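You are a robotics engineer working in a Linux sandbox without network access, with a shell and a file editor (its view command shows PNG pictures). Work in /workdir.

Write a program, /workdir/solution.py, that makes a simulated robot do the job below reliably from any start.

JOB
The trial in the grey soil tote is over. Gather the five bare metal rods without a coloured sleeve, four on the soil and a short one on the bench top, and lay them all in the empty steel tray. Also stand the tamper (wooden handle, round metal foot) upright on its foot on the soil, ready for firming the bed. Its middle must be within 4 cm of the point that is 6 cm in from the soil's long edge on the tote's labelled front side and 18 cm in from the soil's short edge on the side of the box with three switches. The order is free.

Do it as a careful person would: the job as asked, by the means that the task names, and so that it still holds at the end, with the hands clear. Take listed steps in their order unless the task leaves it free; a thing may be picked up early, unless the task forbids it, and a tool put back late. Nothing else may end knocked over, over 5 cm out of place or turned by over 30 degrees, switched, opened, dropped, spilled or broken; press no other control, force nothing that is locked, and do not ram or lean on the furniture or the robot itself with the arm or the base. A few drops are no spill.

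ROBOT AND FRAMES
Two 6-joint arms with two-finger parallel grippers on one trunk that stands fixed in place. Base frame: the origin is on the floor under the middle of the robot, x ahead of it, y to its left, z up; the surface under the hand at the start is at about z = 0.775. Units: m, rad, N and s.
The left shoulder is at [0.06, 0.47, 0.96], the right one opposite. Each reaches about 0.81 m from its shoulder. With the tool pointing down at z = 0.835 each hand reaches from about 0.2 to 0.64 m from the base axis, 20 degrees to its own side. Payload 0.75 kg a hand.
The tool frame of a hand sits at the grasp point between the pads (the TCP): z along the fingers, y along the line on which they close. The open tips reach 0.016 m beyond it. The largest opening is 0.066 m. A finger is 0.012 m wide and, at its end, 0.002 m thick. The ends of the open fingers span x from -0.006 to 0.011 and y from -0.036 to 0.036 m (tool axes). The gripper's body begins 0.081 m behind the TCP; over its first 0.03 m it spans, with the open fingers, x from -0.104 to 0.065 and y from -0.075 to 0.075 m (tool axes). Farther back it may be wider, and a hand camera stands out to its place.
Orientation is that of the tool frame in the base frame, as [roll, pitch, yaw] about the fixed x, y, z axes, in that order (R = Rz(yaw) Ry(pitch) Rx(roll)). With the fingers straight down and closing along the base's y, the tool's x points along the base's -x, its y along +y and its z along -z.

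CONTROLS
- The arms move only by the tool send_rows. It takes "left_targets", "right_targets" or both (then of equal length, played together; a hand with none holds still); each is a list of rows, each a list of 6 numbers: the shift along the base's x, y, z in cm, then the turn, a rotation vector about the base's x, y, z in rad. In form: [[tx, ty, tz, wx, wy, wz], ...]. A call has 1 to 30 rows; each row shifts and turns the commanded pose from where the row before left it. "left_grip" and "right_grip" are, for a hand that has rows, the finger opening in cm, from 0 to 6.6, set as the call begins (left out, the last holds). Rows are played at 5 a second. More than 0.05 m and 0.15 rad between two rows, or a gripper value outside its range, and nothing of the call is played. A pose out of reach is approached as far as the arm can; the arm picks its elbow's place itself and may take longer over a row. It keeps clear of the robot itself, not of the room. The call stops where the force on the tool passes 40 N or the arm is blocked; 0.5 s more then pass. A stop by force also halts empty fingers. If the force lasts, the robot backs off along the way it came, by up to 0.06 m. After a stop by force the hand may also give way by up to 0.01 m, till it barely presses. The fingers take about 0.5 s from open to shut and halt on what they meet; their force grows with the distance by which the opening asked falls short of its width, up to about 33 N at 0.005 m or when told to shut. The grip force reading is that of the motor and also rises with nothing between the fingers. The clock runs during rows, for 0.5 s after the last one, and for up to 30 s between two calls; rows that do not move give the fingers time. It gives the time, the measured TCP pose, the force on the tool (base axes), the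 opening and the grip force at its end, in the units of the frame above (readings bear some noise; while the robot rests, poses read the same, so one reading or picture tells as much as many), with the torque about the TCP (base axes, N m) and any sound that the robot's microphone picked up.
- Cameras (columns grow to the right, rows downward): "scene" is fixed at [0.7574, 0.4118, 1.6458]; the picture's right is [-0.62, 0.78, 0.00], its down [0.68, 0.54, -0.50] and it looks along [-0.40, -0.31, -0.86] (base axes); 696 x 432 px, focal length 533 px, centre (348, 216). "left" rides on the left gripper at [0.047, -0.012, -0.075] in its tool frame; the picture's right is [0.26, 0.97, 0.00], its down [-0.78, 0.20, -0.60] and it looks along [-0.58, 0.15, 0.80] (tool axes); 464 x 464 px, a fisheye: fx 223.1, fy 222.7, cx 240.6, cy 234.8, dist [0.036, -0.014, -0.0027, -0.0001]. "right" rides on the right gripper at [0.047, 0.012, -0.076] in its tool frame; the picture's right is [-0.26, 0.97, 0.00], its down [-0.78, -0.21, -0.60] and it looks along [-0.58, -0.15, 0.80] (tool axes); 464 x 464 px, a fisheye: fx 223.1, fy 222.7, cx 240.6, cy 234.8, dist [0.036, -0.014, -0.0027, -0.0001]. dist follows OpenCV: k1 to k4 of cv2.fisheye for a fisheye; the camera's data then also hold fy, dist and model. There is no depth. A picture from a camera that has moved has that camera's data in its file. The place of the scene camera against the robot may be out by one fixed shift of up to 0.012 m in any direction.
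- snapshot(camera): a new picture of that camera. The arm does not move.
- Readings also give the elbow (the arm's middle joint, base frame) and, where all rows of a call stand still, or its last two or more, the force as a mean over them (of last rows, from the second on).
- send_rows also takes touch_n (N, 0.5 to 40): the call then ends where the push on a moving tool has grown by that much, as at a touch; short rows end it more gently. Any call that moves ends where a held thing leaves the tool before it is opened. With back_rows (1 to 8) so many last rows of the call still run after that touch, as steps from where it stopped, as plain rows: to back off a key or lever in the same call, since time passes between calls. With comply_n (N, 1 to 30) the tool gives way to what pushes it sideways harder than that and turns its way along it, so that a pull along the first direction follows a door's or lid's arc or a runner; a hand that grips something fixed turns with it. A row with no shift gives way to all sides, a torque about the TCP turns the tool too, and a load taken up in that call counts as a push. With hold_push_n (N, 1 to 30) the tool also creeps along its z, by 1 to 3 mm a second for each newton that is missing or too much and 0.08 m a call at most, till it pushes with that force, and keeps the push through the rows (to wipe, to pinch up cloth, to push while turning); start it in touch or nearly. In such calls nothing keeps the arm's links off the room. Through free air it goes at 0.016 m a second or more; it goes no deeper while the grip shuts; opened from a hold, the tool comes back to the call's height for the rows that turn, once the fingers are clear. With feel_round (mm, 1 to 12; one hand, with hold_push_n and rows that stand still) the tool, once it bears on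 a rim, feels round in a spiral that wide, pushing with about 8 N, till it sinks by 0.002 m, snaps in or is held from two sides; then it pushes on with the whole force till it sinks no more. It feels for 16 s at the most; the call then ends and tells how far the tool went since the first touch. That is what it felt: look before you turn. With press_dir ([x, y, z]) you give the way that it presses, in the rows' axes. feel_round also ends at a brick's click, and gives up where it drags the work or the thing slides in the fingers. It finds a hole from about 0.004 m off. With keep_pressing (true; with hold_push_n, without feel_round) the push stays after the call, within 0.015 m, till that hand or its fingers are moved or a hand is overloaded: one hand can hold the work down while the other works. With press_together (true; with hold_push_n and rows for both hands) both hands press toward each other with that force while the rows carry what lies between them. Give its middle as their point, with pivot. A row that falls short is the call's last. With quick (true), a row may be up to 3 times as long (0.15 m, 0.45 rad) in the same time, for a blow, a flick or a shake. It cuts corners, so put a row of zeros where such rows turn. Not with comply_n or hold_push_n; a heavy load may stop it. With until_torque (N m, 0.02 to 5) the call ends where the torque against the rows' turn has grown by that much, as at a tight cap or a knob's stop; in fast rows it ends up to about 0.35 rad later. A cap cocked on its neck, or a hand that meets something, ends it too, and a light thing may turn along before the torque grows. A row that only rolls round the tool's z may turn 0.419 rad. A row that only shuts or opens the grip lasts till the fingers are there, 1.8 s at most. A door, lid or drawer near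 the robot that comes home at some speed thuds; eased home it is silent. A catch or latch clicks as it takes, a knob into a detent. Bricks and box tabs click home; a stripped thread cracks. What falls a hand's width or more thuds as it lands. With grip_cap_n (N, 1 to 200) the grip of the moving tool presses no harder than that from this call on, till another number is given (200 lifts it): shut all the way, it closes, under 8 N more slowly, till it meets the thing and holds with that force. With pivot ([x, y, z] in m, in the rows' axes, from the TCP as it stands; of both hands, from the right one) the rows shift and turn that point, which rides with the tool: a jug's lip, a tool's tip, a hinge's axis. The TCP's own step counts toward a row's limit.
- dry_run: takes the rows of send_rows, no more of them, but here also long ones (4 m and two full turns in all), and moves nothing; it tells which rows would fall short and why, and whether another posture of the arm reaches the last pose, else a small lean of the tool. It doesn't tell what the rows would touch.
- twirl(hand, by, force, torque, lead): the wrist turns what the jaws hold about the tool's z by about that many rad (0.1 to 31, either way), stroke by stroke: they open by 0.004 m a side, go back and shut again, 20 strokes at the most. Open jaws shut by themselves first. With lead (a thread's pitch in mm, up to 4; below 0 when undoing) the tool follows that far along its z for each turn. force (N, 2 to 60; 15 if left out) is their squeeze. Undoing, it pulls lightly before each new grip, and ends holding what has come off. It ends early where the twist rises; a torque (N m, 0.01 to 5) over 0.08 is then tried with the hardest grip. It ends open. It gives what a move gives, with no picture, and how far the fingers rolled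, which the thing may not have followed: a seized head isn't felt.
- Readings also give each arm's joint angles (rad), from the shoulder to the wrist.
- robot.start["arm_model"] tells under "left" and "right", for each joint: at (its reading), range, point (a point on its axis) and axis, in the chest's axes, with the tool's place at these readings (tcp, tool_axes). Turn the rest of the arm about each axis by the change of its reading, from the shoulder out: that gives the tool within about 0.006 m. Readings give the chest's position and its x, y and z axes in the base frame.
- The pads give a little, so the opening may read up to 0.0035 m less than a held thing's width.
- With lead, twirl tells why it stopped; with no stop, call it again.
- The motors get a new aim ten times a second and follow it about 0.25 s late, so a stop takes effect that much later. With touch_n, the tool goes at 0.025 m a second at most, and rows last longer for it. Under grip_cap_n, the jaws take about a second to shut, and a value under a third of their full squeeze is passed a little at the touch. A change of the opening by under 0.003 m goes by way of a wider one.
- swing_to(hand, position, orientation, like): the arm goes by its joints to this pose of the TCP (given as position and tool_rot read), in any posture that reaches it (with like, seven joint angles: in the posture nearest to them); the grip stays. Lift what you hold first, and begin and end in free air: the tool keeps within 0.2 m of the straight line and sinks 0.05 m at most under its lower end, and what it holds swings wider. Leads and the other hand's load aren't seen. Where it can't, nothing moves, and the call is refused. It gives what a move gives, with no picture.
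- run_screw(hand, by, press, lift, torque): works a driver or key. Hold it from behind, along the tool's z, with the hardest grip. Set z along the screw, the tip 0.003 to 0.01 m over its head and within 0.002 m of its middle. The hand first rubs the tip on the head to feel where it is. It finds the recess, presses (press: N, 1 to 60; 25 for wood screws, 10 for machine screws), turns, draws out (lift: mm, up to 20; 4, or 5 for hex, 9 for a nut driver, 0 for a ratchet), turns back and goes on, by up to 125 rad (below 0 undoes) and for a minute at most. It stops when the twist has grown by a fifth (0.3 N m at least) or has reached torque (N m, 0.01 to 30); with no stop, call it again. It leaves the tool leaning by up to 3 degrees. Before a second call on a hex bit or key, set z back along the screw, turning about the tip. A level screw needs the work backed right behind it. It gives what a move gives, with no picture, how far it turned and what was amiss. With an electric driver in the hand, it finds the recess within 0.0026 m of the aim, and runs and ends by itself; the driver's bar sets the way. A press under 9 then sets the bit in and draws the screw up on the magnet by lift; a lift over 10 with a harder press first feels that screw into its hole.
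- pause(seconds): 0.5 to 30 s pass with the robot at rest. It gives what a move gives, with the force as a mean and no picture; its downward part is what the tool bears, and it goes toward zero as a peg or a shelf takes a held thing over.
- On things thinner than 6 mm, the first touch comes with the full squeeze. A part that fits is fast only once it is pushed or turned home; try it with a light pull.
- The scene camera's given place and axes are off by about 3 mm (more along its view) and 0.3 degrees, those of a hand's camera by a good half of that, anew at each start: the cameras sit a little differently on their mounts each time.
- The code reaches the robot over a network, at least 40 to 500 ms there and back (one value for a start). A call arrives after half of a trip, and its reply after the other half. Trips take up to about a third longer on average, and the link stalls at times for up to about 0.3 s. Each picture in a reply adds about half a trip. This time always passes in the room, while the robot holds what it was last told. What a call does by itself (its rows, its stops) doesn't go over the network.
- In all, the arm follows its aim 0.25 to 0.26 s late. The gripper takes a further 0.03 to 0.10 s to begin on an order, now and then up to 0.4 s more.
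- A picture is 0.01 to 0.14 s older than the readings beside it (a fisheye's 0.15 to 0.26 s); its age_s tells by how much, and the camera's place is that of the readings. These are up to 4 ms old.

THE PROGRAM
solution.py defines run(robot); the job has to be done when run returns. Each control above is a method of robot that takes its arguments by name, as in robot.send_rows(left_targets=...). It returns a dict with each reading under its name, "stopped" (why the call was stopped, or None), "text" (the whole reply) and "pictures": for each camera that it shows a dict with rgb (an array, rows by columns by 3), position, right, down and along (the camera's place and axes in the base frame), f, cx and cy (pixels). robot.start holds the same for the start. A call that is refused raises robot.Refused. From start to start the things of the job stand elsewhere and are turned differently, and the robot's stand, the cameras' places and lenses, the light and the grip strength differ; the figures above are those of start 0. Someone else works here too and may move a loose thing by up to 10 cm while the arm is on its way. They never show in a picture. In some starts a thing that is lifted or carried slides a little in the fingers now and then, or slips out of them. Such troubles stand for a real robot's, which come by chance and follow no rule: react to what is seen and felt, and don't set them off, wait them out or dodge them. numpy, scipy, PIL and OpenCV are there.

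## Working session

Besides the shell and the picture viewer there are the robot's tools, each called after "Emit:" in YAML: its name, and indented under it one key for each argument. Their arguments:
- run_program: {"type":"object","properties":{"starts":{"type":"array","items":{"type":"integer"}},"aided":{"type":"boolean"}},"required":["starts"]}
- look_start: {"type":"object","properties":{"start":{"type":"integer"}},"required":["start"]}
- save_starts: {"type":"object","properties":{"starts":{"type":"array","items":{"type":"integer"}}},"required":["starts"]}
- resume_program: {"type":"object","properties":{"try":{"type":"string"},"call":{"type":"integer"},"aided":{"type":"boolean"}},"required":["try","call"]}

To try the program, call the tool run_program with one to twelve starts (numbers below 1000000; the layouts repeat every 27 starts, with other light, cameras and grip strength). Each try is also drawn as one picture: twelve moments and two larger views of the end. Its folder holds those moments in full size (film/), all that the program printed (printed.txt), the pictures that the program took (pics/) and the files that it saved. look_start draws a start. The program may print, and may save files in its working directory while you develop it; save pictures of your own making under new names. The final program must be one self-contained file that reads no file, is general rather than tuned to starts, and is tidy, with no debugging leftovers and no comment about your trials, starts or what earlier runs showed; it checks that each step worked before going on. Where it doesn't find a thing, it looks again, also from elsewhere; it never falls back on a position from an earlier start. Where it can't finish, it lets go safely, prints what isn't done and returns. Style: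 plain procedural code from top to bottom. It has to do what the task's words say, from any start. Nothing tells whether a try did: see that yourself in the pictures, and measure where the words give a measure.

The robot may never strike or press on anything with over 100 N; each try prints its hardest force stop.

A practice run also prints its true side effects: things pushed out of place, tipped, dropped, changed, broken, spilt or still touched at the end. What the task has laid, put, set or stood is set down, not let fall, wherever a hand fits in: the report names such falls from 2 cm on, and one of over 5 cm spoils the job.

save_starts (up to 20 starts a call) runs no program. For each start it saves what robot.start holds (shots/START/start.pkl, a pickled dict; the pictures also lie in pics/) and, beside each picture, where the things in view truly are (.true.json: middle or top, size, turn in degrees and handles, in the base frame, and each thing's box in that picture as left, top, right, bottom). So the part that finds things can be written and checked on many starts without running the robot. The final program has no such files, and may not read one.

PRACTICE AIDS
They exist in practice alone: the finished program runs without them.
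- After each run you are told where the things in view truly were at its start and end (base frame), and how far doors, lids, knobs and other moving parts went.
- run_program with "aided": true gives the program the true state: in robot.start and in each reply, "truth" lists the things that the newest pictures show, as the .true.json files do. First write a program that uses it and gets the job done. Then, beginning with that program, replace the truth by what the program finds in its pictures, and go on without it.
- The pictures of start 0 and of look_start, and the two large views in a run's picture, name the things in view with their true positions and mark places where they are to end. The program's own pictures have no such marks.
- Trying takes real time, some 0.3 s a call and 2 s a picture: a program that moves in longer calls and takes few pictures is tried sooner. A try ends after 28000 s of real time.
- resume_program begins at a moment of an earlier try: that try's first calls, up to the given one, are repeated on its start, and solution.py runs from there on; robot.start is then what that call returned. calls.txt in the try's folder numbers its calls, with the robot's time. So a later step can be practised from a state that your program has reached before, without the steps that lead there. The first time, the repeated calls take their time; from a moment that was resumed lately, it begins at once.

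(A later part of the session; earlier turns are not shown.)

```bash
cd /workdir && cat src/d_rods.py src/e_register.py
```

```text
def disc(size, step):
    count = int(size / step) | 1
    return cv2.getStructuringElement(cv2.MORPH_ELLIPSE, (count, count))


def bar_filter(view, yaw, offset, width):
    """Kernel that averages over a bar 0.07 m long, set sideways by offset."""
    ticks = np.arange(-round(0.04 / view['step']), round(0.04 / view['step']) + 1) * view['step']
    local = to_local(np.stack(np.meshgrid(ticks, ticks, indexing='ij'), -1), np.array([0, 0, yaw]))
    kernel = np.clip((width / 2 - np.abs(local[..., 1] - offset)) / view['step'] + 0.5, 0, 1)
    kernel *= np.abs(local[..., 0]) < 0.035
    return (kernel / kernel.sum()).astype(np.float32)


def measure_rod(view, metal, seen, place):
    """Trace the rod that passes through a place: middle, direction (head to tip), length.  None if it is no rod."""
    along, sideways = np.arange(-0.16, 0.1601, 0.002), np.arange(-0.024, 0.0241, 0.0005)
    local = np.stack(np.meshgrid(along, sideways, indexing='ij'), -1)
    centre, axis = len(along) // 2, len(sideways) // 2
    for _ in range(3):
        points = to_world(local, place)
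        strip, known = at(view, metal, points), at(view, seen.astype(np.float32), points) > 0.9
        on_rod = np.convolve(strip[:, axis - 8:axis + 9].mean(1), np.ones(3) / 3, 'same') > 0.45
        first, last = centre - np.argmin(on_rod[centre::-1]) + 1, centre + np.argmin(on_rod[centre:]) - 1
        if last - first < 20:
            return None
        rows = np.arange(first, last + 1)
        edges = []
        for half, sure in ((strip[rows, axis::-1], known[rows, axis::-1]), (strip[rows, axis:], known[rows, axis:])):
            index = np.argmax(half < 0.5, axis=1)
            found = (index > 6) & sure[np.arange(len(rows)), np.minimum(index + 2, axis)]
            edges.append(np.where(found, (index - 0.5) * 0.0005, np.nan))
        sight = np.r_[view['eye'][:2] - place[:2], view['eye'][2] - view['z']]
        stretch = np.hypot(1, sight[:2] @ across(place[2]) / sight[2])
        widths, middles = (edges[0] + edges[1]) / stretch, (edges[1] - edges[0]) / 2
        if np.isfinite(middles).sum() < 12:
            middles = np.where(np.isfinite(edges[0]), SHAFT * stretch - edges[0], edges[1] - SHAFT * stretch)
        good = np.isfinite(middles)
        if good.sum() < 12:
            return None
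        line = least_squares(lambda k: k[0] + k[1] * along[rows][good] - middles[good], [0, 0],
                             loss='cauchy', f_scale=0.0007).x
        middle = (along[first] + along[last]) / 2
        ends_seen = [known[max(first - 3, 0), axis], known[min(last + 3, len(along) - 1), axis]]
        place = np.r_[to_world(np.array([middle, line[0] + line[1] * middle]), place), place[2] + np.arctan(line[1])]
    width = np.nanmedian(widths) if np.isfinite(widths).any() else 2 * SHAFT
    bulk = [np.nan_to_num(widths[part], nan=width + 0.003).mean() for part in (slice(5, 17), slice(-17, -5))]
    if bulk[1] > bulk[0]:
        place[2] += np.pi
        ends_seen.reverse()
    return dict(place=place, length=along[last] - along[first], width=width, ends_seen=ends_seen)


def rod_distance(points, rod):
    """Level distance from points to a rod's axis."""
    local = np.abs(to_local(points, rod['place']))
    return np.hypot(np.maximum(local[..., 0] - rod['length'] / 2, 0), local[..., 1])


def find_rods(picture, world, ground, middle, half, step):
    """The bare rods that lie on the soil or on the bench: grey bars on brown."""
    view = top_view(picture, middle, half, ground + ROD_AXIS, step)
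    seen = view['lit'] & (clear_of_tote(view, world['tote']) > 0.001)
    if ground == BENCH:
        seen &= to_local(slide(view['points'], view['eye'], view['z'], BENCH), world['edge'])[..., 0] > 0.004
        for z in (BENCH, TRAY_TOP):
            seen &= outside(slide(view['points'], view['eye'], view['z'], z), world['tray'], TRAY_RIM) > 0.003
    if world['tamper'] is not None:
        for centre, radius in tamper_balls(world['tamper']):
            spot = slide(view['points'], view['eye'], view['z'], centre[2])
            seen &= np.linalg.norm(spot - centre[:2], axis=-1) > radius
    grey = ((view['brown'] < 0.5) & seen).astype(np.uint8)
    seen &= cv2.dilate(cv2.morphologyEx(grey, cv2.MORPH_OPEN, disc(0.065, step)), disc(0.008, step)) == 0
    metal = (np.clip(1.5 - 2 * view['brown'], 0, 1) * seen).astype(np.float32)
    yaws = np.arange(0, np.pi, np.pi / 30)
    ridges = np.array([cv2.filter2D(metal, -1, bar_filter(view, yaw, 0, 0.012) - bar_filter(view, yaw, 0.016, 0.005) / 2
                                    - bar_filter(view, yaw, -0.016, 0.005) / 2, borderType=cv2.BORDER_CONSTANT)
                       for yaw in yaws])
    strength, rods = ridges.max(0), []
    for _ in range(14):
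        peak = np.unravel_index(np.argmax(strength), strength.shape)
        if strength[peak] < 0.42:
            break
        place = np.r_[view['points'][peak][:2], yaws[np.argmax(ridges[:, peak[0], peak[1]])]]
        rod = measure_rod(view, metal, seen, place)
        if rod is not None:
            shortest = 0.085 if all(rod['ends_seen']) else 0.05
            fresh = all(rod_distance(rod['place'], other) > 0.01 for other in rods)
            if shortest < rod['length'] < 0.17 and 0.008 < rod['width'] < 0.028 and fresh:
                rods.append(dict(rod, ground=ground, strength=strength[peak]))
            strength[rod_distance(view['points'], rod) < 0.014] = 0
        strength[rod_distance(view['points'], dict(place=place, length=0.05)) < 0.012] = 0
    return rods


def tamper_balls(tamper):
    """The tamper as a chain of balls (centre, radius)."""
    foot, axis = tamper['foot'], tamper['axis']
    side = np.cross(axis, [1, 0, 0] if axis[2] > 0.7 else UP)
    side /= np.linalg.norm(side)
    ring = [np.cos(a) * side + np.sin(a) * np.cross(axis, side) for a in np.arange(0, 2 * np.pi, np.pi / 6)]
    balls = [(foot + 0.006 * axis + 0.027 * spoke, 0.011) for spoke in ring] + [(foot + 0.006 * axis, 0.02)]
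    balls += [(foot + height * axis, 0.009) for height in np.arange(0.02, HANDLE_FROM, 0.01)]
    return balls + [(foot + height * axis, HANDLE_RADIUS + 0.001) for height in np.arange(HANDLE_FROM + 0.01, 0.126, 0.01)]


def tamper_places(places, ground, lying):
    """Feet and axes of tampers that stand or lie with the point at which they are gripped over these places."""
    slant = LYING_SLANT if lying else 0.0
    axes = np.c_[np.sin(slant) * heading(places[:, 2]), np.full(len(places), np.cos(slant))]
    grips = np.c_[places[:, :2], np.full(len(places), ground + (LYING_GRIP if lying else HANDLE_GRIP))]
    return grips - HANDLE_GRIP * axes, axes


def tamper_fit(picture, feet, axes):
    """How well a picture shows tampers with these feet and axes: a wooden handle on a grey disc."""
    feet, axes = feet[:, None], axes[:, None]

    def look(name, points):
        return sample(picture[name], project(picture, points))

    handle = feet + np.linspace(HANDLE_FROM + 0.006, TAMPER_HEIGHT - 0.012, 7)[:, None] * axes
    side = unit(np.cross(axes, handle - picture['position']))
    ends = feet + np.array([HANDLE_FROM - 0.014, TAMPER_HEIGHT + 0.012])[:, None] * axes
    wooden = (sum(look('wood', handle + 0.008 * way * side) - look('wood', handle + 0.021 * way * side)
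                  for way in (-1, 1)).mean(-1) / 2 - 0.15 * look('wood', ends).sum(-1))
    level, angles = unit(np.cross(axes, UP + [1e-6, 0, 0])), np.arange(0.1, 2 * np.pi, np.pi / 8)[:, None]
    spokes = np.cos(angles) * level + np.sin(angles) * np.cross(axes, level)
    rim = feet + FOOT_HEIGHT / 2 * axes + FOOT_RADIUS * spokes
    normals = unit(np.cross(np.cross(axes, spokes), rim - picture['position']))
    normals *= np.sign((normals * spokes).sum(-1, keepdims=True))
    rim += FOOT_HEIGHT / 2 * np.sign((normals * axes).sum(-1, keepdims=True)) * axes
    grey = (1 - look('brown', rim - 0.004 * normals)) * look('lit', rim - 0.004 * normals)
    return 0.55 * wooden + (grey * (0.1 + 0.35 * look('brown', rim + 0.004 * normals))).mean(-1)


def find_tamper(picture, tote, ground, middle, half):
    """The tamper, standing or lying on this ground, and how well it fits the picture."""
    found = []
    for lying in (False, True):
        def score(places):
            feet, axes = tamper_places(places, ground, lying)
            inside = np.maximum(outside(feet, tote, TOTE_BED), outside(places, tote, TOTE_BED))
            beside = np.minimum(outside(feet, tote, TOTE_BASE), outside(places, tote, TOTE_BASE))
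            likely = (inside < 0.01 if ground == SOIL else beside > -0.005)
            likely &= sample(picture['wood'], project(picture, feet + HANDLE_GRIP * axes)) > 0.2
            scores = np.zeros(len(places))
            if likely.any():
                scores[likely] = tamper_fit(picture, feet[likely], axes[likely])
            return scores

        place, quality = best_place(score, (*middle, 0), (*half, np.pi * lying), (0.006, 0.006, 0.2), 4)
        feet, axes = tamper_places(place[None], ground, lying)
        found.append(dict(foot=feet[0], axis=axes[0], ground=ground, lying=lying, quality=quality))
    return max(found, key=lambda tamper: tamper['quality'] - 0.03 * tamper['lying'])


# ---------------------------------------------------------------- where the hand truly is

def grain(view, tote):
    """The fine texture of the brown ground in a top view (zero elsewhere), and where that ground is."""
    ground = (view['brown'] > 0.5) & view['lit'] & (clear_of_tote(view, tote) > 0.004)
    ground = cv2.morphologyEx(ground.astype(np.uint8), cv2.MORPH_CLOSE, np.ones((3, 3)))
    ground = cv2.erode(ground, np.ones((3, 3))).astype(np.float32)
    layers = np.dstack([view['log'].mean(-1), 2 * (view['log'][..., 1] - view['log'][..., 2])]) * ground[..., None]
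    fine, coarse = [blurred(view, layers, size) / (blurred(view, ground, size)[..., None] + 1e-4)
                    for size in (0.0015, 0.008)]
    return np.clip(fine - coarse, -0.2, 0.2) * ground[..., None], ground


def shifted(picture, change):
    """The picture with its camera shifted by change[:3] and turned by change[3:]."""
    turn = Rotation.from_rotvec(change[3:]).as_matrix()
    return dict(picture, position=picture['position'] + change[:3], axes=picture['axes'] @ turn.T,
                hand_axes=turn @ picture['hand_axes'])


def match_ground(picture, scene, tote, reach):
    """Patches of ground in both pictures: their directions in the hand camera, their places and their likeness."""
    sights, places, likeness = [], [], []
    step, size = 0.0015, 14
    slack = int(np.ceil(reach / step))
    for z in (BENCH, SOIL_GRAIN):
        half = min(0.3, 1.7 * (picture['position'][2] - z) + 0.03)
        view = top_view(picture, picture['position'][:2], (half, half), z, step)
        mine, my_ground = grain(view, tote)
        theirs, their_ground = grain(top_view(scene, picture['position'][:2], (half, half), z, step), tote)
        theirs = np.pad(theirs, ((slack, slack), (slack, slack), (0, 0)))
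        for row in range(size, len(mine) - size, size):
            for column in range(size, len(mine) - size, size):
                patch = np.s_[row - size:row + size + 1, column - size:column + size + 1]
                if my_ground[patch].mean() < 0.45 or their_ground[patch].mean() < 0.35:
                    continue
                window = theirs[row - size:row + size + 1 + 2 * slack, column - size:column + size + 1 + 2 * slack]
                fits = cv2.matchTemplate(window, mine[patch], cv2.TM_CCORR_NORMED)
                i, j = np.unravel_index(np.argmax(fits), fits.shape)
                if fits[i, j] < 0.3 or min(i, j) == 0 or max(i, j) == 2 * slack:
                    continue
                fraction = [(a - c) / (2 * (a - 2 * b + c) - 1e-9) for a, b, c in (fits[i - 1:i + 2, j], fits[i, j - 1:j + 2])]
                point = view['points'][row, column]
                sights.append(picture['axes'] @ (point - picture['position']))
                places.append(point + step * np.array([i - slack + fraction[0], j - slack + fraction[1], 0]))
                likeness.append(fits[i, j])
    return np.array(sights), np.array(places), np.array(likeness)


def register(picture, scene, tote, doubt):
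    """Correct a hand camera's place by the ground's texture as the scene camera sees it.  None if too little matches."""
    change = np.zeros(6)
    for reach, scales in ((doubt, (0.015, 0.007, 0.003)), (0.007, (0.003, 0.002))):
        sights, places, likeness = match_ground(shifted(picture, change), scene, tote, reach)
        DEV['reg'] = len(places)  # DEV
        if len(places) < 10:
            return None

        def misses(trial):
            camera = shifted(picture, trial)
            rays = sights @ camera['axes']
            depth = (places[:, 2] - camera['position'][2]) / rays[:, 2]
            return (camera['position'] + rays * depth[:, None] - places)[:, :2]

        for scale in np.repeat(scales, 3):
            weights = likeness / (1 + (np.linalg.norm(misses(change), axis=1) / scale) ** 2)
            change = least_squares(lambda trial: np.r_[(misses(trial) * weights[:, None]).ravel() / 0.002,
                                                       trial[:3] / (doubt / 4), trial[3:] / doubt], change).x
    agreeing = np.linalg.norm(misses(change), axis=1) < 0.003
    DEV['reg'] = (int(agreeing.sum()), len(agreeing))  # DEV
    return shifted(picture, change) if agreeing.sum() >= 10 and agreeing.mean() > 0.5 else None
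```

```bash
cd /workdir && cat src/f_arm.py src/g_plan.py
```

```text
# ---------------------------------------------------------------- the arms

def tool_axes(poses):
    return Rotation.from_euler('ZXY', poses[..., 3:] * [1, 1, -1]).as_matrix() * [-1, 1, -1]


def bearing(arm, points):
    offset = points[..., :2] - SHOULDER[arm['side']][:2]
    return np.arctan2(offset[..., 1], offset[..., 0])


def within_turn(arm, points, yaw):
    """The same yaw, counted the way that the wrist can turn to it."""
    return bearing(arm, points) + wrap(yaw - bearing(arm, points))


def posture(arm, poses):
    """For true poses: the distance from shoulder to wrist, and the wrist's three joint angles."""
    axes = tool_axes(poses)
    wrist = poses[..., :3] - HAND_LENGTH * axes[..., 2] - arm['wrist_offset']
    to_wrist = wrist - SHOULDER[arm['side']]
    reach = np.linalg.norm(to_wrist, axis=-1)
    at_wrist = np.arccos(np.clip((reach ** 2 + FOREARM ** 2 - UPPER_ARM ** 2) / (2 * reach * FOREARM), -1, 1))
    dip = at_wrist - np.arcsin(to_wrist[..., 2] / reach)
    forearm = Rotation.from_euler('yz', np.stack([dip, bearing(arm, wrist)], -1)).as_matrix()
    hand = np.swapaxes(forearm, -1, -2) @ axes
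    return (reach, np.arctan2(hand[..., 1, 2], -hand[..., 2, 2]), np.arccos(np.clip(hand[..., 0, 2], -1, 1)),
            np.arctan2(hand[..., 0, 1], -hand[..., 0, 0]))


def strain(arm, poses):
    """How awkward poses are for the arm: 0 when easy, over 1 when not to be relied on."""
    reach, swivel, bend, spin = posture(arm, poses)
    limits = [(reach - EASY_REACH) / (FULL_REACH - EASY_REACH), (0.3 - reach) / 0.06, (np.abs(swivel) - 1.6) / 0.6,
              (0.55 - bend) / 0.25, (bend - 1.95) / 0.15, (np.abs(spin) - 2.6) / 0.3]
    return np.clip(np.maximum.reduce(limits), 0, None)


def take_readings(arm, reply):
    """Note a reply's readings, and the hand's true pose by the shift and the wrist's slack that were last seen."""
    side = arm['side']
    position = np.array(reply[side + '_position'], float)
    read_axes = Rotation.from_euler('xyz', reply[side + '_tool_rot']).as_matrix()
    forearm = unit(position - HAND_LENGTH * read_axes[:, 2] - reply[side + '_elbow'])
    hinges = np.c_[forearm, unit(np.cross(forearm, read_axes[:, 2])), read_axes[:, 2]]
    axes = Rotation.from_rotvec(hinges @ arm['slack']).as_matrix() @ read_axes
    yaw, roll, pitch = Rotation.from_matrix(axes * [-1, 1, -1]).as_euler('ZXY') * [1, 1, -1]
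    arm.update(read_position=position, read_axes=read_axes, hinges=hinges,
               pose=np.r_[position + arm['offset'], within_turn(arm, position, yaw), roll, pitch],
               wrist_offset=arm['offset'] - HAND_LENGTH * (axes - read_axes)[:, 2],
               gap=reply[side + '_finger_gap'], bearing_force=reply[side + '_contact_force'][2])


def between(start, goal, shares):
    """Poses on the way from one pose to another.  The hand's lean changes evenly in the room, whatever its yaw does."""
    poses = start + shares[:, None] * (goal - start)
    ends = tool_axes(np.array([start, goal]))[..., 2]
    pointing = ends[0] + shares[:, None] * (ends[1] - ends[0])
    poses[:, 4] = np.arctan2((pointing[:, :2] * across(poses[:, 3])).sum(-1), -pointing[:, 2])
    poses[:, 5] = np.arcsin((unit(pointing)[:, :2] * heading(poses[:, 3])).sum(-1))
    return poses


def steps_of(poses):
    """The shifts and turns from each pose to the next."""
    axes = tool_axes(poses)
    return np.diff(poses[:, :3], axis=0), Rotation.from_matrix(axes[1:] @ np.swapaxes(axes[:-1], 1, 2)).as_rotvec()


def rows_through(poses, pace):
    """Rows that lead through these poses at about pace metres a row, easing in and out."""
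    path = np.vstack([poses[:1]] + [between(a, b, np.linspace(0.05, 1, 20)) for a, b in zip(poses, poses[1:])])
    shifts, turns = [np.linalg.norm(steps, axis=1) for steps in steps_of(path)]
    effort = np.r_[0, np.cumsum(np.maximum(shifts / pace, turns / min(0.12, 5 * pace)) + 1e-9)]
    share = np.linspace(0, 1, int(effort[-1]) + 2)
    moments = effort[-1] * (0.7 * share + 0.15 * (1 - np.cos(np.pi * share)))
    shifts, turns = steps_of(np.array([np.interp(moments, effort, column) for column in path.T]).T)
    return np.c_[100 * shifts, turns].tolist()


def play(robot, arm, rows, grip=None, **options):
    """Send rows.  Tells whether they all ran, with the load still in the hand."""
    if grip is not None:
        options[arm['side'] + '_grip'] = 100 * float(np.clip(grip, 0, WIDE_OPEN))
    for first in range(0, len(rows), 30):
        reply = robot.send_rows(**{arm['side'] + '_targets': rows[first:first + 30]}, **options)
        take_readings(arm, reply)
        dev_move(arm, reply, rows, options)  # DEV
        if arm['load'] and (arm['gap'] < 0.006 or 'left the tool' in str(reply['stopped'])):
            print('The load slipped out of the fingers.')
            arm.update(load=[], slipped=True)
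            return False
        if reply['stopped']:
            return False
    return True


def glide(robot, arm, goals, pace=0.03, grip=None):
    """Move from where the hand is through these poses.  Tells whether it ran to the end."""
    return play(robot, arm, rows_through(np.array([arm['pose'], *goals]), pace) + [STILL], grip)


def set_fingers(robot, arm, gap):
    return play(robot, arm, [STILL] * 2, gap)


def settle(robot, arm, goal, level, height):
    """Move to a pose and make up for what the soft joints leave undone.  Tells whether the hand got there."""
    stops = 0
    for _ in range(5):
        miss = goal - arm['pose']
        if np.linalg.norm(miss[:2]) < level and abs(miss[2]) < height and np.abs(miss[3:]).max() < 0.03 + 4 * level:
            return True
        stops += not glide(robot, arm, [goal], 0.018)
        if stops > 1 or arm['slipped']:
            return False
    miss = goal - arm['pose']
    return np.linalg.norm(miss[:2]) < level + 0.004 and abs(miss[2]) < height + 0.01


def travel(robot, arm, world, goal, grip=None, may_lean=1.0):
    """Go over everything to a pose in free air, making sure of the height first.  Tells whether the hand got there."""
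    pace = 0.025 if arm['load'] else 0.035
    for _ in range(3):
        way = plan_way(arm, world, goal, may_lean)
        done, going = 0, True
        for stop in (0, np.argmax(way[:, 2] > way[:, 2].max() - 0.01)):
            if going and stop >= done and way[stop, 2] > arm['pose'][2] + 0.01:
                going = glide(robot, arm, way[done:stop + 1], pace) and settle(robot, arm, way[stop], 0.02, 0.015)
                done = stop + 1
        if going and glide(robot, arm, [*way[done:], goal], pace, grip) and settle(robot, arm, goal, 0.012, 0.015):
            return True
        if arm['slipped']:
            break
    return False


def sink(robot, arm, goal):
    """Go down to a pose, or till the fingertips bear on something.  Gives how far above the pose the hand stays."""
    for _ in range(3):
        before = arm['pose'][2]
        ran = glide(robot, arm, [goal], 0.01)
        if not ran or arm['pose'][2] < goal[2] + 0.004 or arm['bearing_force'] > 9 or before - arm['pose'][2] < 0.002:
            break
    return arm['pose'][2] - goal[2]


def touch_down(robot, arm, z):
    """Let the hand sink gently till it bears on something, at about height z if nothing is in the way."""
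    for _ in range(3):
        before = arm['pose'][2]
        count = int(np.clip((before - z) / 0.003, 0, 20)) + 6
        if not play(robot, arm, [STILL] * count, hold_push_n=6, press_dir=[0, 0, -1]):
            return False
        if arm['pose'][2] < z + 0.002 or before - arm['pose'][2] < 0.002:
            break
    return True


def hand_picture(robot, arm, world):
    """Look through the hand's camera and learn from the picture where the hand truly is."""
    time.sleep(PICTURE_AGE)
    reply = robot.snapshot(camera=arm['side'])
    take_readings(arm, reply)
    picture = prepared(reply['pictures'][arm['side']], arm['cast'])
    eye, hand_axes = (picture['position'] - arm['read_position']) @ arm['read_axes'], tool_axes(arm['pose'])
    picture.update(position=arm['pose'][:3] + hand_axes @ eye, axes=picture['axes'] @ arm['read_axes'] @ hand_axes.T,
                   hand_axes=hand_axes, eye_in_hand=eye, gap=arm['gap'], located=False)
    for centre, radius in arm['load']:
        pixel = project(picture, arm['pose'][:3] + hand_axes @ centre)
        size = 1.15 * picture['f'] * np.arcsin(min((radius + 0.003) / np.linalg.norm(centre - eye), 1))
        cv2.circle(picture['lit'], tuple(int(value) for value in pixel), int(size), 0, -1)
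    found = register(picture, world['scene'], world['tote'], 0.025 if arm['located'] else 0.06)
    if found is not None:
        picture = dict(found, located=True)
        turn = Rotation.from_matrix(picture['hand_axes'] @ arm['read_axes'].T).as_rotvec()
        arm.update(offset=picture['position'] - picture['hand_axes'] @ eye - arm['read_position'],
                   slack=np.linalg.solve(arm['hinges'], turn), located=True)
        take_readings(arm, reply)
    dev_look(arm, picture, world, found is not None)  # DEV
    return picture


# ---------------------------------------------------------------- choosing poses

def wires(corners, ends):
    """Points on the edges of a prism in tool axes: corners (x, z), and for each corner its two ends in y."""
    faces = [np.c_[np.array(corners)[:, 0], np.broadcast_to(y, len(corners)), np.array(corners)[:, 1]] for y in ends]
    pairs = [pair for face in faces for pair in zip(face, np.roll(face, 1, axis=0))] + list(zip(*faces))
    return np.vstack([np.linspace(a, b, 1 + int(np.linalg.norm(b - a) / 0.008), endpoint=False) for a, b in pairs])


def finger_points(gap):
    thickness = np.interp(np.array(FINGER)[:, 1], [-0.064, 0.016], [0.038, 0.003])
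    return np.vstack([wires(FINGER, (side * gap / 2, side * (gap / 2 + thickness))) for side in (-1, 1)])


def body_points():
    return np.vstack([wires(corners, (-half, half)) for corners, half in HAND_PARTS])


def placed(poses, points):
    return poses[:, None, :3] + points @ np.swapaxes(tool_axes(poses), 1, 2)


def beside_or_over(level, height):
    """Distance from a column, given the level distance from its side and the height over its top."""
    return np.hypot(np.maximum(level, 0), np.maximum(height, 0)) + np.minimum(np.maximum(level, height), 0)


def room_at(points, world):
    """Least distance of each set of points from the tote's walls, the tray's rim and the tamper."""
    z = points[..., 2]
    wall = np.maximum(outside(points, world['tote'], TOTE_RIM), -outside(points, world['tote'], TOTE_MOUTH))
    rim = np.abs(outside(points, world['tray'], TRAY_RIM) + 0.003) - 0.003
    room = np.minimum(beside_or_over(wall, z - RIM), beside_or_over(rim, z - TRAY_TOP))
    if world['tamper'] is not None:
        for centre, radius in tamper_balls(world['tamper'])[::2]:
            level = np.linalg.norm(points[..., :2] - centre[:2], axis=-1)
            room = np.minimum(room, beside_or_over(level - radius, z - centre[2] - radius - 0.008))
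    return room.min(-1)


def ground_under(points, world):
    in_tote = outside(points, world['tote'], TOTE_MOUTH) < 0
    return np.where(in_tote, SOIL, np.where(outside(points, world['tray'], TRAY_RIM) < 0, TRAY_FLOOR, BENCH))


def crowding(poses, world, gap):
    """How tight the room is for the hand at these poses: 0 when free, over 1 when it may touch something."""
    body, fingers = placed(poses, body_points()), placed(poses, finger_points(gap))
    body_room = np.minimum(room_at(body, world), (body[..., 2] - ground_under(body, world)).min(-1) - 0.006)
    return np.clip(np.maximum((0.02 - body_room) / 0.016, 1 - room_at(fingers, world) / 0.012), 0, None)


def grid(*axes):
    return [values.ravel() for values in np.meshgrid(*axes, indexing='ij')]


def penalty(level):
    """Cost of a strain or a crowding: slight while well under 1, forbidding beyond."""
    return np.clip(level, 0, None) ** 2 + FORBIDDEN * (level > 1)


def cheapest(poses, costs, world, gap):
    """The best of the poses and its cost.  Their crowding is worked out for the promising ones only."""
    order = np.argsort(costs)
    best, best_cost = order[0], np.inf
    for first in range(0, len(order), 200):
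        chosen = order[first:first + 200]
        if costs[chosen[0]] >= min(best_cost, FORBIDDEN):
            break
        totals = costs[chosen] + penalty(crowding(poses[chosen], world, gap))
        if totals.min() < best_cost:
            best, best_cost = chosen[np.argmin(totals)], totals.min()
    return poses[best], best_cost


def above(poses, height):
    return poses + [0, 0, height, 0, 0, 0]


def reach_cost(arm, poses, lift):
    return penalty(np.maximum(strain(arm, poses), strain(arm, above(poses, lift))))


def raised(arm, pose, z, may_lean):
    """The pose above this one at height z, leaning as much more as the arm needs to get there."""
    roll, pitch = grid(np.linspace(-0.45, 0.45, 19) * may_lean, np.linspace(-0.4, 0.4, 17) * may_lean)
    poses = np.r_[pose[:2], z, pose[3:]] + np.c_[np.zeros((len(roll), 4)), roll, pitch]
    return poses[np.argmin(strain(arm, poses) ** 2 + roll ** 2 + 1.5 * pitch ** 2)]


def poses_at_rod(arm, spots, ground, yaw, roll, pitch):
    """Poses with the pads round a rod's axis at these spots and the lowest fingertip on the ground."""
    poses = np.c_[spots, np.zeros(len(spots)), within_turn(arm, spots, yaw), roll, pitch]
    poses[:, :2] -= (tool_axes(poses) @ PAD)[:, :2]
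    tips = np.array([[x, y, z] for x, z in FINGER if z > 0 for y in (-0.012, 0.012)])
    poses[:, 2] = ground - placed(poses, tips)[..., 2].min(-1)
    return poses


def plan_rod_grasp(arm, world, rod):
    """The pose in which to grip a rod, near its middle and clear of its head, and the cost of that pose."""
    flip, shift, roll, lean = grid([0, 1], np.linspace(-0.012, 0.036, 13), np.linspace(-0.45, 0.45, 11),
                                   np.linspace(-0.9, 0.9, 37))
    spots = rod['place'][:2] + shift[:, None] * heading(rod['place'][2])
    poses = poses_at_rod(arm, spots, rod['ground'], rod['place'][2] + np.pi * flip, roll, np.where(flip, -lean, lean))
    clear_of_head = 0.06 - rod['length'] / 2 + 0.016 * np.tan(np.clip(lean, 0, None))
    costs = (reach_cost(arm, poses, 0.06) + lean ** 2 + 5 * roll ** 2 + (shift / 0.03) ** 2
             + (np.maximum(clear_of_head - shift, 0) / 0.008) ** 2 + 0.03 * (poses[:, 3] - bearing(arm, spots)) ** 2)
    return cheapest(poses, costs, world, ROD_OPENING)


def lay_costs(arm, held, middles, ground, yaw):
    """Poses that lay the held rod with its middle at one of these spots, their costs and which spot each is for."""
    spot, roll, ease = grid(np.arange(len(middles)), np.linspace(-0.3, 0.3, 5), [0, 0.1, 0.2, 0.3])
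    poses = poses_at_rod(arm, middles[spot] + held['shift'] * heading(yaw[spot]), ground, yaw[spot], roll,
                         held['pitch'] - np.sign(held['pitch']) * ease)
    costs = (reach_cost(arm, poses, 0.1) + 2 * roll ** 2 + 8 * ease ** 2
             + 0.03 * (poses[:, 3] - bearing(arm, poses)) ** 2)
    return poses, costs, spot


def rod_lines(middles, yaw, length):
    return middles[:, None] + np.linspace(-0.5, 0.5, 9)[:, None] * length * heading(yaw)[:, None]


def spacing(lines, rods):
    return np.min([rod_distance(lines, rod).min(-1) for rod in rods] + [np.ones(len(lines))], axis=0)


def plan_lay(arm, world, held):
    """The pose in which to lay the held rod into the tray, beside the others, and the cost of that pose."""
    tray = world['tray']
    quarter, along, aside = grid(range(4), np.linspace(-0.115, 0.115, 47), np.linspace(-0.06, 0.06, 9))
    middles, yaw = to_world(np.c_[along, aside], tray), tray[2] + quarter * np.pi / 2
    lines = rod_lines(middles, yaw, held['length'])
    fill = np.sign(heading(tray[2]) @ [0.5, -1])
    fit = (penalty((0.026 + outside(lines, tray, TRAY_BASE).max(-1)) / 0.018)
           + 3 * np.clip((0.05 - spacing(lines, world['in_tray'])) / 0.026, 0, 1.4) ** 2
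           + 1.5 * (quarter % 2 == 0) + 4 * (0.115 + fill * along) + (aside / 0.03) ** 2 * (quarter % 2))
    usable = fit < FORBIDDEN
    poses, costs, spot = lay_costs(arm, held, middles[usable], TRAY_FLOOR, yaw[usable])
    return cheapest(poses, costs + fit[usable][spot], world, ROD_OPENING)


def tamper_poses(arm, foot, turn, pitch):
    """Poses with the pads round the handle of a tamper that stands with its foot here."""
    poses = np.c_[np.tile(foot + HANDLE_GRIP * UP, (len(turn), 1)), bearing(arm, foot) + turn, 0 * turn, pitch]
    poses[:, :3] -= tool_axes(poses) @ HANDLE_PAD
    return poses


def plan_tamper_grasp(arm, world, goal):
    """The pose in which to grip the tamper so that it can also be stood at the goal, and the cost of that pose."""
    turn, pitch = grid(np.linspace(-0.9, 0.9, 13), np.linspace(0.2, 1.2, 21))
    poses = tamper_poses(arm, world['tamper']['foot'], turn, pitch)
    costs = (reach_cost(arm, poses, 0.07) + reach_cost(arm, tamper_poses(arm, goal, 0 * turn, pitch), 0.1)
             + turn ** 2 + 0.5 * pitch ** 2)
    return cheapest(poses, costs, dict(world, tamper=None), WIDE_OPEN)


def plan_standing(arm, world, goal, pitch):
    """The pose in which to stand the held tamper at the goal, and the cost of that pose."""
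    turn = np.linspace(-0.9, 0.9, 19)
    poses = tamper_poses(arm, goal, turn, np.full(len(turn), pitch))
    return cheapest(poses, reach_cost(arm, poses, 0.1) + turn ** 2, world, WIDE_OPEN)


def plan_way(arm, world, goal, may_lean):
    """Poses along the lowest way to a goal on which the hand and its load pass well over everything."""
    points = np.vstack([body_points()[::3], finger_points(WIDE_OPEN)[::3]]
                       + [centre + radius * np.vstack([np.eye(3), -np.eye(3)]) for centre, radius in arm['load']])
    length = np.linalg.norm((goal - arm['pose'])[:2]) + 0.1 * np.linalg.norm((goal - arm['pose'])[3:])
    shares = np.linspace(0, 1, 2 + int(length / 0.035))
    line = between(arm['pose'], goal, shares)
    slopes = np.maximum(length * (np.abs(shares[:, None] - shares) - shares[1]), 0)
    way = line
    for _ in range(12):
        way = np.array([raised(arm, pose, z, may_lean) for pose, z in zip(line, way[:, 2])])
        hand = placed(way, points)
        room = np.minimum(room_at(hand, world), (hand[..., 2] - ground_under(hand, world)).min(-1) - 0.01)
        if room.min() > HEADROOM - 0.004:
            break
        wanted = np.where(room < HEADROOM, way[:, 2] + np.minimum(HEADROOM + 0.004 - room, 0.04), 0)
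        way[:, 2] = np.maximum(way[:, 2], (wanted - slopes).max(axis=1))
    return way


def view_pose(arm, spot, long_side):
    """A pose from which the hand's camera looks down on a spot, as nearly from above it as the arm gets with ease."""
    yaw, back, z = grid(arm['pose'][3] + np.linspace(-np.pi, np.pi, 25), np.linspace(0, 0.4, 21), [1.0, 1.03])
    spots = spot[:2] + 0.04 * heading(yaw) - back[:, None] * heading(bearing(arm, spot))
    poses = np.c_[spots, z, within_turn(arm, spots, yaw), 0 * z, 0 * z - 0.1]
    costs = (4 * strain(arm, poses) ** 2 + (back / 0.06) ** 2 + 5 * (1.03 - z)
             + 0.15 * np.abs(poses[:, 3] - arm['pose'][3]) + 0.5 * np.cos(yaw - long_side) ** 2)
    return poses[np.argmin(costs)]
```

```bash
cd /workdir && cat src/h_job.py src/x_dev.py
```

```text
# ---------------------------------------------------------------- looking round

def in_front_of(tote):
    return to_world(np.array([-TOTE_RIM[0] - 0.2, 0.0]), tote)


def merged(old, new):
    """A rod by its newer sighting, with the ends that this one doesn't show taken from the older."""
    place, ends_seen = new['place'].copy(), list(new['ends_seen'])
    if not all(ends_seen) and np.cos(place[2] - old['place'][2]) < 0 and old['length'] > new['length']:
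        place[2] += np.pi
        ends_seen.reverse()
    was = to_local(old['place'], place)[0] + np.array([-0.5, 0.5]) * old['length']
    ends = np.array([-0.5, 0.5]) * new['length']
    ends = np.where(ends_seen, ends, [min(ends[0], was[0]), max(ends[1], was[1])])
    place[:2] += ends.mean() * heading(place[2])
    return dict(new, place=place, length=ends[1] - ends[0], ends_seen=ends_seen, strength=max(old['strength'], new['strength']))


def same_rod(one, other):
    return (min(rod_distance(one['place'], other), rod_distance(other['place'], one)) < 0.012
            and abs(wrap(one['place'][2] - other['place'][2], np.pi)) < 0.25)


def see_tray(world, picture):
    """Bring the tray's place up to date.  Tells whether the picture shows it."""
    quality = 0
    if world['tray'] is not None:
        tray, quality = find_tray(picture, world['tote'], world['tray'])
    if quality < 0.4:
        tray, quality = find_tray(picture, world['tote'])
    print('   tray', np.round(tray, 3), round(quality, 2))  # DEV
    if quality > 0.3:
        world['tray'] = tray
    return quality > 0.3


def take_in(world, picture, grounds):
    """Add what a picture shows of the tamper and the loose rods to what is known."""
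    tote = world['tote']
    areas = {SOIL: (tote[:2], (0.2, 0.29)), BENCH: (in_front_of(tote), (0.22, 0.44))}
    tampers = [find_standing_tamper(picture, tote, ground, *areas[ground]) for ground in grounds]
    print('   tamper', [(np.round(t['foot'], 3), round(float(q), 2)) for t, q in tampers])  # DEV
    tamper, quality = max(tampers, key=lambda found: found[1])
    if quality > 0.45:
        world['tamper'] = tamper
    for ground in grounds:
        for rod in find_rods(picture, world, ground, *areas[ground], 0.0015):
            print('   rod', dev_rod(rod))  # DEV
            known = [other for other in world['loose'] if same_rod(rod, other)]
            world['loose'] = [other for other in world['loose'] if not same_rod(rod, other)]
            world['loose'].append(merged(known[0], rod) if known else rod)


def park(robot, arm, world):
    if np.linalg.norm(arm['pose'][:3] - PARKED[arm['side']][:3]) > 0.05:
        travel(robot, arm, world, PARKED[arm['side']], WIDE_OPEN)


def look_at(robot, arm, world, spot, long_side):
    travel(robot, arm, world, view_pose(arm, spot, long_side), None if arm['load'] else WIDE_OPEN)
    return hand_picture(robot, arm, world)


def look_at_tray(robot, arm, world):
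    picture = look_at(robot, arm, world, world['tray'], world['tray'][2])
    see_tray(world, picture)
    take_in(world, picture, [BENCH])


def survey(robot, arms, world):
    for arm in arms.values():
        park(robot, arm, world)
    world.update(scene=prepared(robot.snapshot(camera='scene')['pictures']['scene'], world['cast']), loose=[], tamper=None)
    see_tray(world, world['scene'])
    take_in(world, world['scene'], [SOIL, BENCH])
    look_at_tray(robot, arms['left'], world)


# ---------------------------------------------------------------- picking up and setting down

def pad_place(pose):
    return pose[:2] + (tool_axes(pose) @ PAD)[:2]


def take_load(arm, balls):
    axes = tool_axes(arm['pose'])
    arm['load'] = [((centre - arm['pose'][:3]) @ axes, radius) for centre, radius in balls]


def see_rod_again(robot, arm, world, rod, doubt):
    picture = hand_picture(robot, arm, world, doubt)
    found = [new for new in find_rods(picture, world, rod['ground'], rod['place'][:2], (0.11, 0.11), 0.001) if same_rod(new, rod)]
    print('   again', [dev_rod(r) for r in found])  # DEV
    return merged(rod, found[0]) if found else None


def pick_rod(robot, arm, world, rod):
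    """Grip a rod and lift it.  Gives how it lies in the hand, or None."""
    grasp = plan_rod_grasp(arm, world, rod)[0]
    if not travel(robot, arm, world, raised(arm, grasp, grasp[2] + 0.095, 1.0), WIDE_OPEN):
        return None
    rod = see_rod_again(robot, arm, world, rod, 0.025)
    if rod is None:
        return None
    grasp, cost = plan_rod_grasp(arm, world, rod)
    print('   grasp', np.round(grasp, 3), round(cost, 2), dev_rod(rod))  # DEV
    if cost >= FORBIDDEN or not settle(robot, arm, above(grasp, 0.045), 0.006, 0.012, ROD_OPENING):
        return None
    if not settle(robot, arm, above(grasp, 0.024), 0.0018, 0.007):
        return None
    arrived = sink(robot, arm, above(grasp, -0.003))
    print('   down', np.round(1000 * (arm['pose'] - grasp), 1), np.round(1000 * to_local(pad_place(arm['pose']), rod['place']), 1))  # DEV
    if not arrived:
        return None
    set_fingers(robot, arm, 0)
    if not 0.01 < arm['gap'] < 0.028:
        set_fingers(robot, arm, ROD_OPENING)
        return None
    pose = arm['pose']
    shift = (pad_place(pose) - rod['place'][:2]) @ heading(pose[3])
    line = rod_lines((pad_place(pose) - shift * heading(pose[3]))[None], pose[3:4], rod['length'] - 0.02)[0]
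    take_load(arm, [(np.r_[spot, rod['ground'] + ROD_AXIS], 0.013) for spot in line])
    near_wall = outside(line, world['tote'], TOTE_MOUTH).max() > -0.035 and rod['ground'] == SOIL
    inward = world['tote'][:2] - pose[:2]
    away = near_wall * 0.008 * inward / np.linalg.norm(inward)
    glide(robot, arm, [pose + np.r_[away, 0.06, 0, 0, 0]], 0.015)
    return dict(length=max(rod['length'], 0.11), shift=shift, pitch=pose[5]) if arm['load'] else None


def set_down(robot, arm, pose, opening, slack):
    """From above a pose, lower the load till it rests there and let go.  Tells whether that was done."""
    if not settle(robot, arm, above(pose, 0.03), 0.004, 0.008) or not touch_down(robot, arm, pose[2]):
        return False
    print('   down', np.round(1000 * (arm['pose'] - pose), 1))  # DEV
    if arm['pose'][2] > pose[2] + slack:
        return False
    arm['load'] = []
    set_fingers(robot, arm, arm['gap'] + opening)
    glide(robot, arm, [above(arm['pose'], 0.08)], 0.018)
    return True


def move_rod(robot, arm, world, rod):
    world['loose'] = [other for other in world['loose'] if other is not rod]
    held = pick_rod(robot, arm, world, rod)
    for attempt in range(3):
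        if not arm['load']:
            return False
        lay, cost = plan_lay(arm, world, held)
        print('   lay', np.round(lay, 3), round(cost, 2))  # DEV
        if not travel(robot, arm, world, raised(arm, lay, lay[2] + 0.13, 1.0)):
            continue
        picture = hand_picture(robot, arm, world)
        tray, quality = find_tray(picture, world['tote'], world['tray'])
        print('   tray check', np.round(tray - world['tray'], 3), round(quality, 2))  # DEV
        if quality < 0.3 or np.linalg.norm(tray[:2] - world['tray'][:2]) > 0.01:
            see_tray(world, look_at(robot, arm, world, world['tray'], world['tray'][2]))
            lay, cost = plan_lay(arm, world, held)
            if not travel(robot, arm, world, above(lay, 0.08)):
                continue
        if set_down(robot, arm, lay, 0.022, 0.014 + 0.012 * attempt):
            middle = pad_place(lay) - held['shift'] * heading(lay[3])
            world['in_tray'].append(dict(place=np.r_[middle, lay[3]], length=held['length']))
            look_at_tray(robot, arm, world)
            return True
    return False


def tamper_goal(world):
    return np.r_[to_world(TAMPER_GOAL, world['tote']), SOIL]


def move_tamper(robot, arm, world):
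    goal = tamper_goal(world)
    grasp = plan_tamper_grasp(arm, world, goal)[0]
    back = np.r_[-0.05 * tool_axes(grasp)[:, 2] + 0.04 * UP, 0, 0, 0]
    if not travel(robot, arm, world, grasp + back, WIDE_OPEN):
        return
    picture = hand_picture(robot, arm, world)
    tamper, quality = find_standing_tamper(picture, world['tote'], world['tamper']['ground'], world['tamper']['foot'][:2], (0.04, 0.04))
    print('   tamper again', np.round(tamper['foot'], 3), round(float(quality), 2))  # DEV
    if quality < 0.4:
        return
    grasp[:3] += tamper['foot'] - world['tamper']['foot']
    if not settle(robot, arm, grasp, 0.003, 0.006):
        return
    set_fingers(robot, arm, 0)
    if not 0.02 < arm['gap'] < 0.04:
        set_fingers(robot, arm, WIDE_OPEN)
        return
    take_load(arm, tamper_balls(tamper))
    world['tamper'] = None
    stand = plan_standing(arm, world, goal, arm['pose'][5])[0]
    stand[2] += arm['pose'][2] - grasp[2]
    glide(robot, arm, [above(arm['pose'], 0.06)], 0.015)
    for attempt in range(3):
        if not arm['load']:
            return False
        if travel(robot, arm, world, above(stand, 0.07), may_lean=0.4):
            hand_picture(robot, arm, world)
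            if set_down(robot, arm, stand, 0.04, 0.04):
                world['tamper'] = dict(foot=goal, axis=UP, ground=SOIL)
                return True


def run(robot):
    dev_start(robot)  # DEV
    arms = {}
    for side in ('right', 'left'):
        arms[side] = dict(side=side, offset=np.zeros(3), twist=np.eye(3), located=False, load=[],
                          cast=colour_cast(robot.start['pictures'][side]))
        take_readings(arms[side], robot.start)
        glide(robot, arms[side], [PARKED[side]], 0.04, WIDE_OPEN)
    raw = robot.snapshot(camera='scene')['pictures']['scene']
    cast = colour_cast(raw)
    scene = prepared(raw, cast)
    tote = find_tote(scene)[0]
    world = dict(cast=cast, tote=tote, edge=find_bench_edge(scene, tote), in_tray=[], tray=None)
    arm = arms['left']
    worked = False
    for _ in range(12):
        if not worked:
            survey(robot, arms, world)
        rods = sorted([rod for rod in world['loose'] if rod['length'] > 0.07], key=lambda rod: -rod['strength'])[:ROD_COUNT - len(world['in_tray'])]
        rods = [(plan_rod_grasp(arm, world, rod)[1], rod) for rod in rods]
        rods = [rod for cost, rod in sorted(rods, key=lambda pair: pair[0]) if cost < FORBIDDEN]
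        on_soil = [rod for rod in rods if rod['ground'] == SOIL]
        if on_soil:
            worked = move_rod(robot, arm, world, max(on_soil, key=lambda rod: rod['place'][1]))
        elif world['tamper'] is not None and np.linalg.norm(world['tamper']['foot'] - tamper_goal(world)) > 0.025:
            worked = move_tamper(robot, arm, world)
        elif rods:
            worked = move_rod(robot, arm, world, rods[0])
        elif worked:
            worked = False
        else:
            break
    park(robot, arm, world)


DEV = dict(truth={}, count=0)  # DEV
def log(*words):  # DEV
    with open('log.txt', 'a') as file: print(*words, file=file)  # DEV
def dev_start(robot):  # DEV
    np.set_printoptions(suppress=True, linewidth=250)  # DEV
    if 'left' not in (robot.start.get('pictures') or {}) or 'right' not in robot.start['pictures']:  # DEV
        robot.start['pictures'] = {side: robot.snapshot(camera=side)['pictures'][side] for side in ('left', 'right')}  # DEV
    dev_truth(robot.start)  # DEV
def dev_truth(reply):  # DEV
    for t in reply.get('truth') or []:  # DEV
        if 'centre' in t and 'yaw' in t and 'tilt' in t and 'sleeved' not in t['name']:  # DEV
            now = np.r_[np.array(t['centre']) * 1000, t['yaw'], t['tilt']]  # DEV
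            if t['name'] not in DEV['truth'] or np.abs(now - DEV['truth'][t['name']]).max() > 2.5:  # DEV
                DEV['truth'][t['name']] = now  # DEV
                log('          TRUE', t['name'], now)  # DEV
def dev_rod(r):  # DEV
    return '(%.0f %.0f %.0f L%.0f w%.0f s%.2f %s g%.3f)' % (r['place'][0] * 1000, r['place'][1] * 1000, np.degrees(wrap(r['place'][2])), r['length'] * 1000, r.get('width', 0) * 1000, r.get('strength', 0), ''.join('yn'[not e] for e in r.get('ends_seen', [])), r.get('ground', 0))  # DEV
def dev_tamper(t):  # DEV
    return None if t is None else '(%s %s)' % (np.round(t['foot'] * 1000), np.round(t['axis'], 2))  # DEV
def dev_move(arm, reply, rows, options):  # DEV
    p = arm['pose']  # DEV
    log('  %5.1f %s n%d' % (reply['time'], arm['side'][0], len(rows)), np.round(p[:3] * 1000).astype(int), np.round(np.degrees(p[3:])).astype(int), 'L%.3f' % posture(arm, p)[0], 'F', np.round(reply[arm['side'] + '_contact_force']).astype(int), 'g%.1f' % (arm['gap'] * 1000), 'HP' if 'hold_push_n' in options else '', ('STOP ' + reply['stopped'][11:70]) if reply['stopped'] else '', [l for l in reply['text'].split('\n') if l and not l.startswith(('left', 'right', 'time', 'chest', 'stop'))] or '')  # DEV
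    dev_truth(reply)  # DEV
def dev_look(arm, picture, world, ok):  # DEV
    import pickle  # DEV
    DEV['count'] += 1  # DEV
    log('      look%d' % DEV['count'], 'off', np.round(arm['offset'] * 1000, 1), 'slack', np.round(np.degrees(arm['slack']), 1), DEV.get('reg'), '' if ok else 'NOT LOCATED')  # DEV
    keep = {k: v for k, v in picture.items() if k not in ('brown', 'wood', 'log', 'lit')}  # DEV
    pickle.dump(dict(picture=keep, lit=picture['lit'] > 0.5, cast=arm['cast'], load=arm['load'], pose=arm['pose'], ok=ok, truth=dict(DEV['truth']), world={k: v for k, v in world.items() if k != 'scene'}), open('look%02d.pkl' % DEV['count'], 'wb'))  # DEV
```

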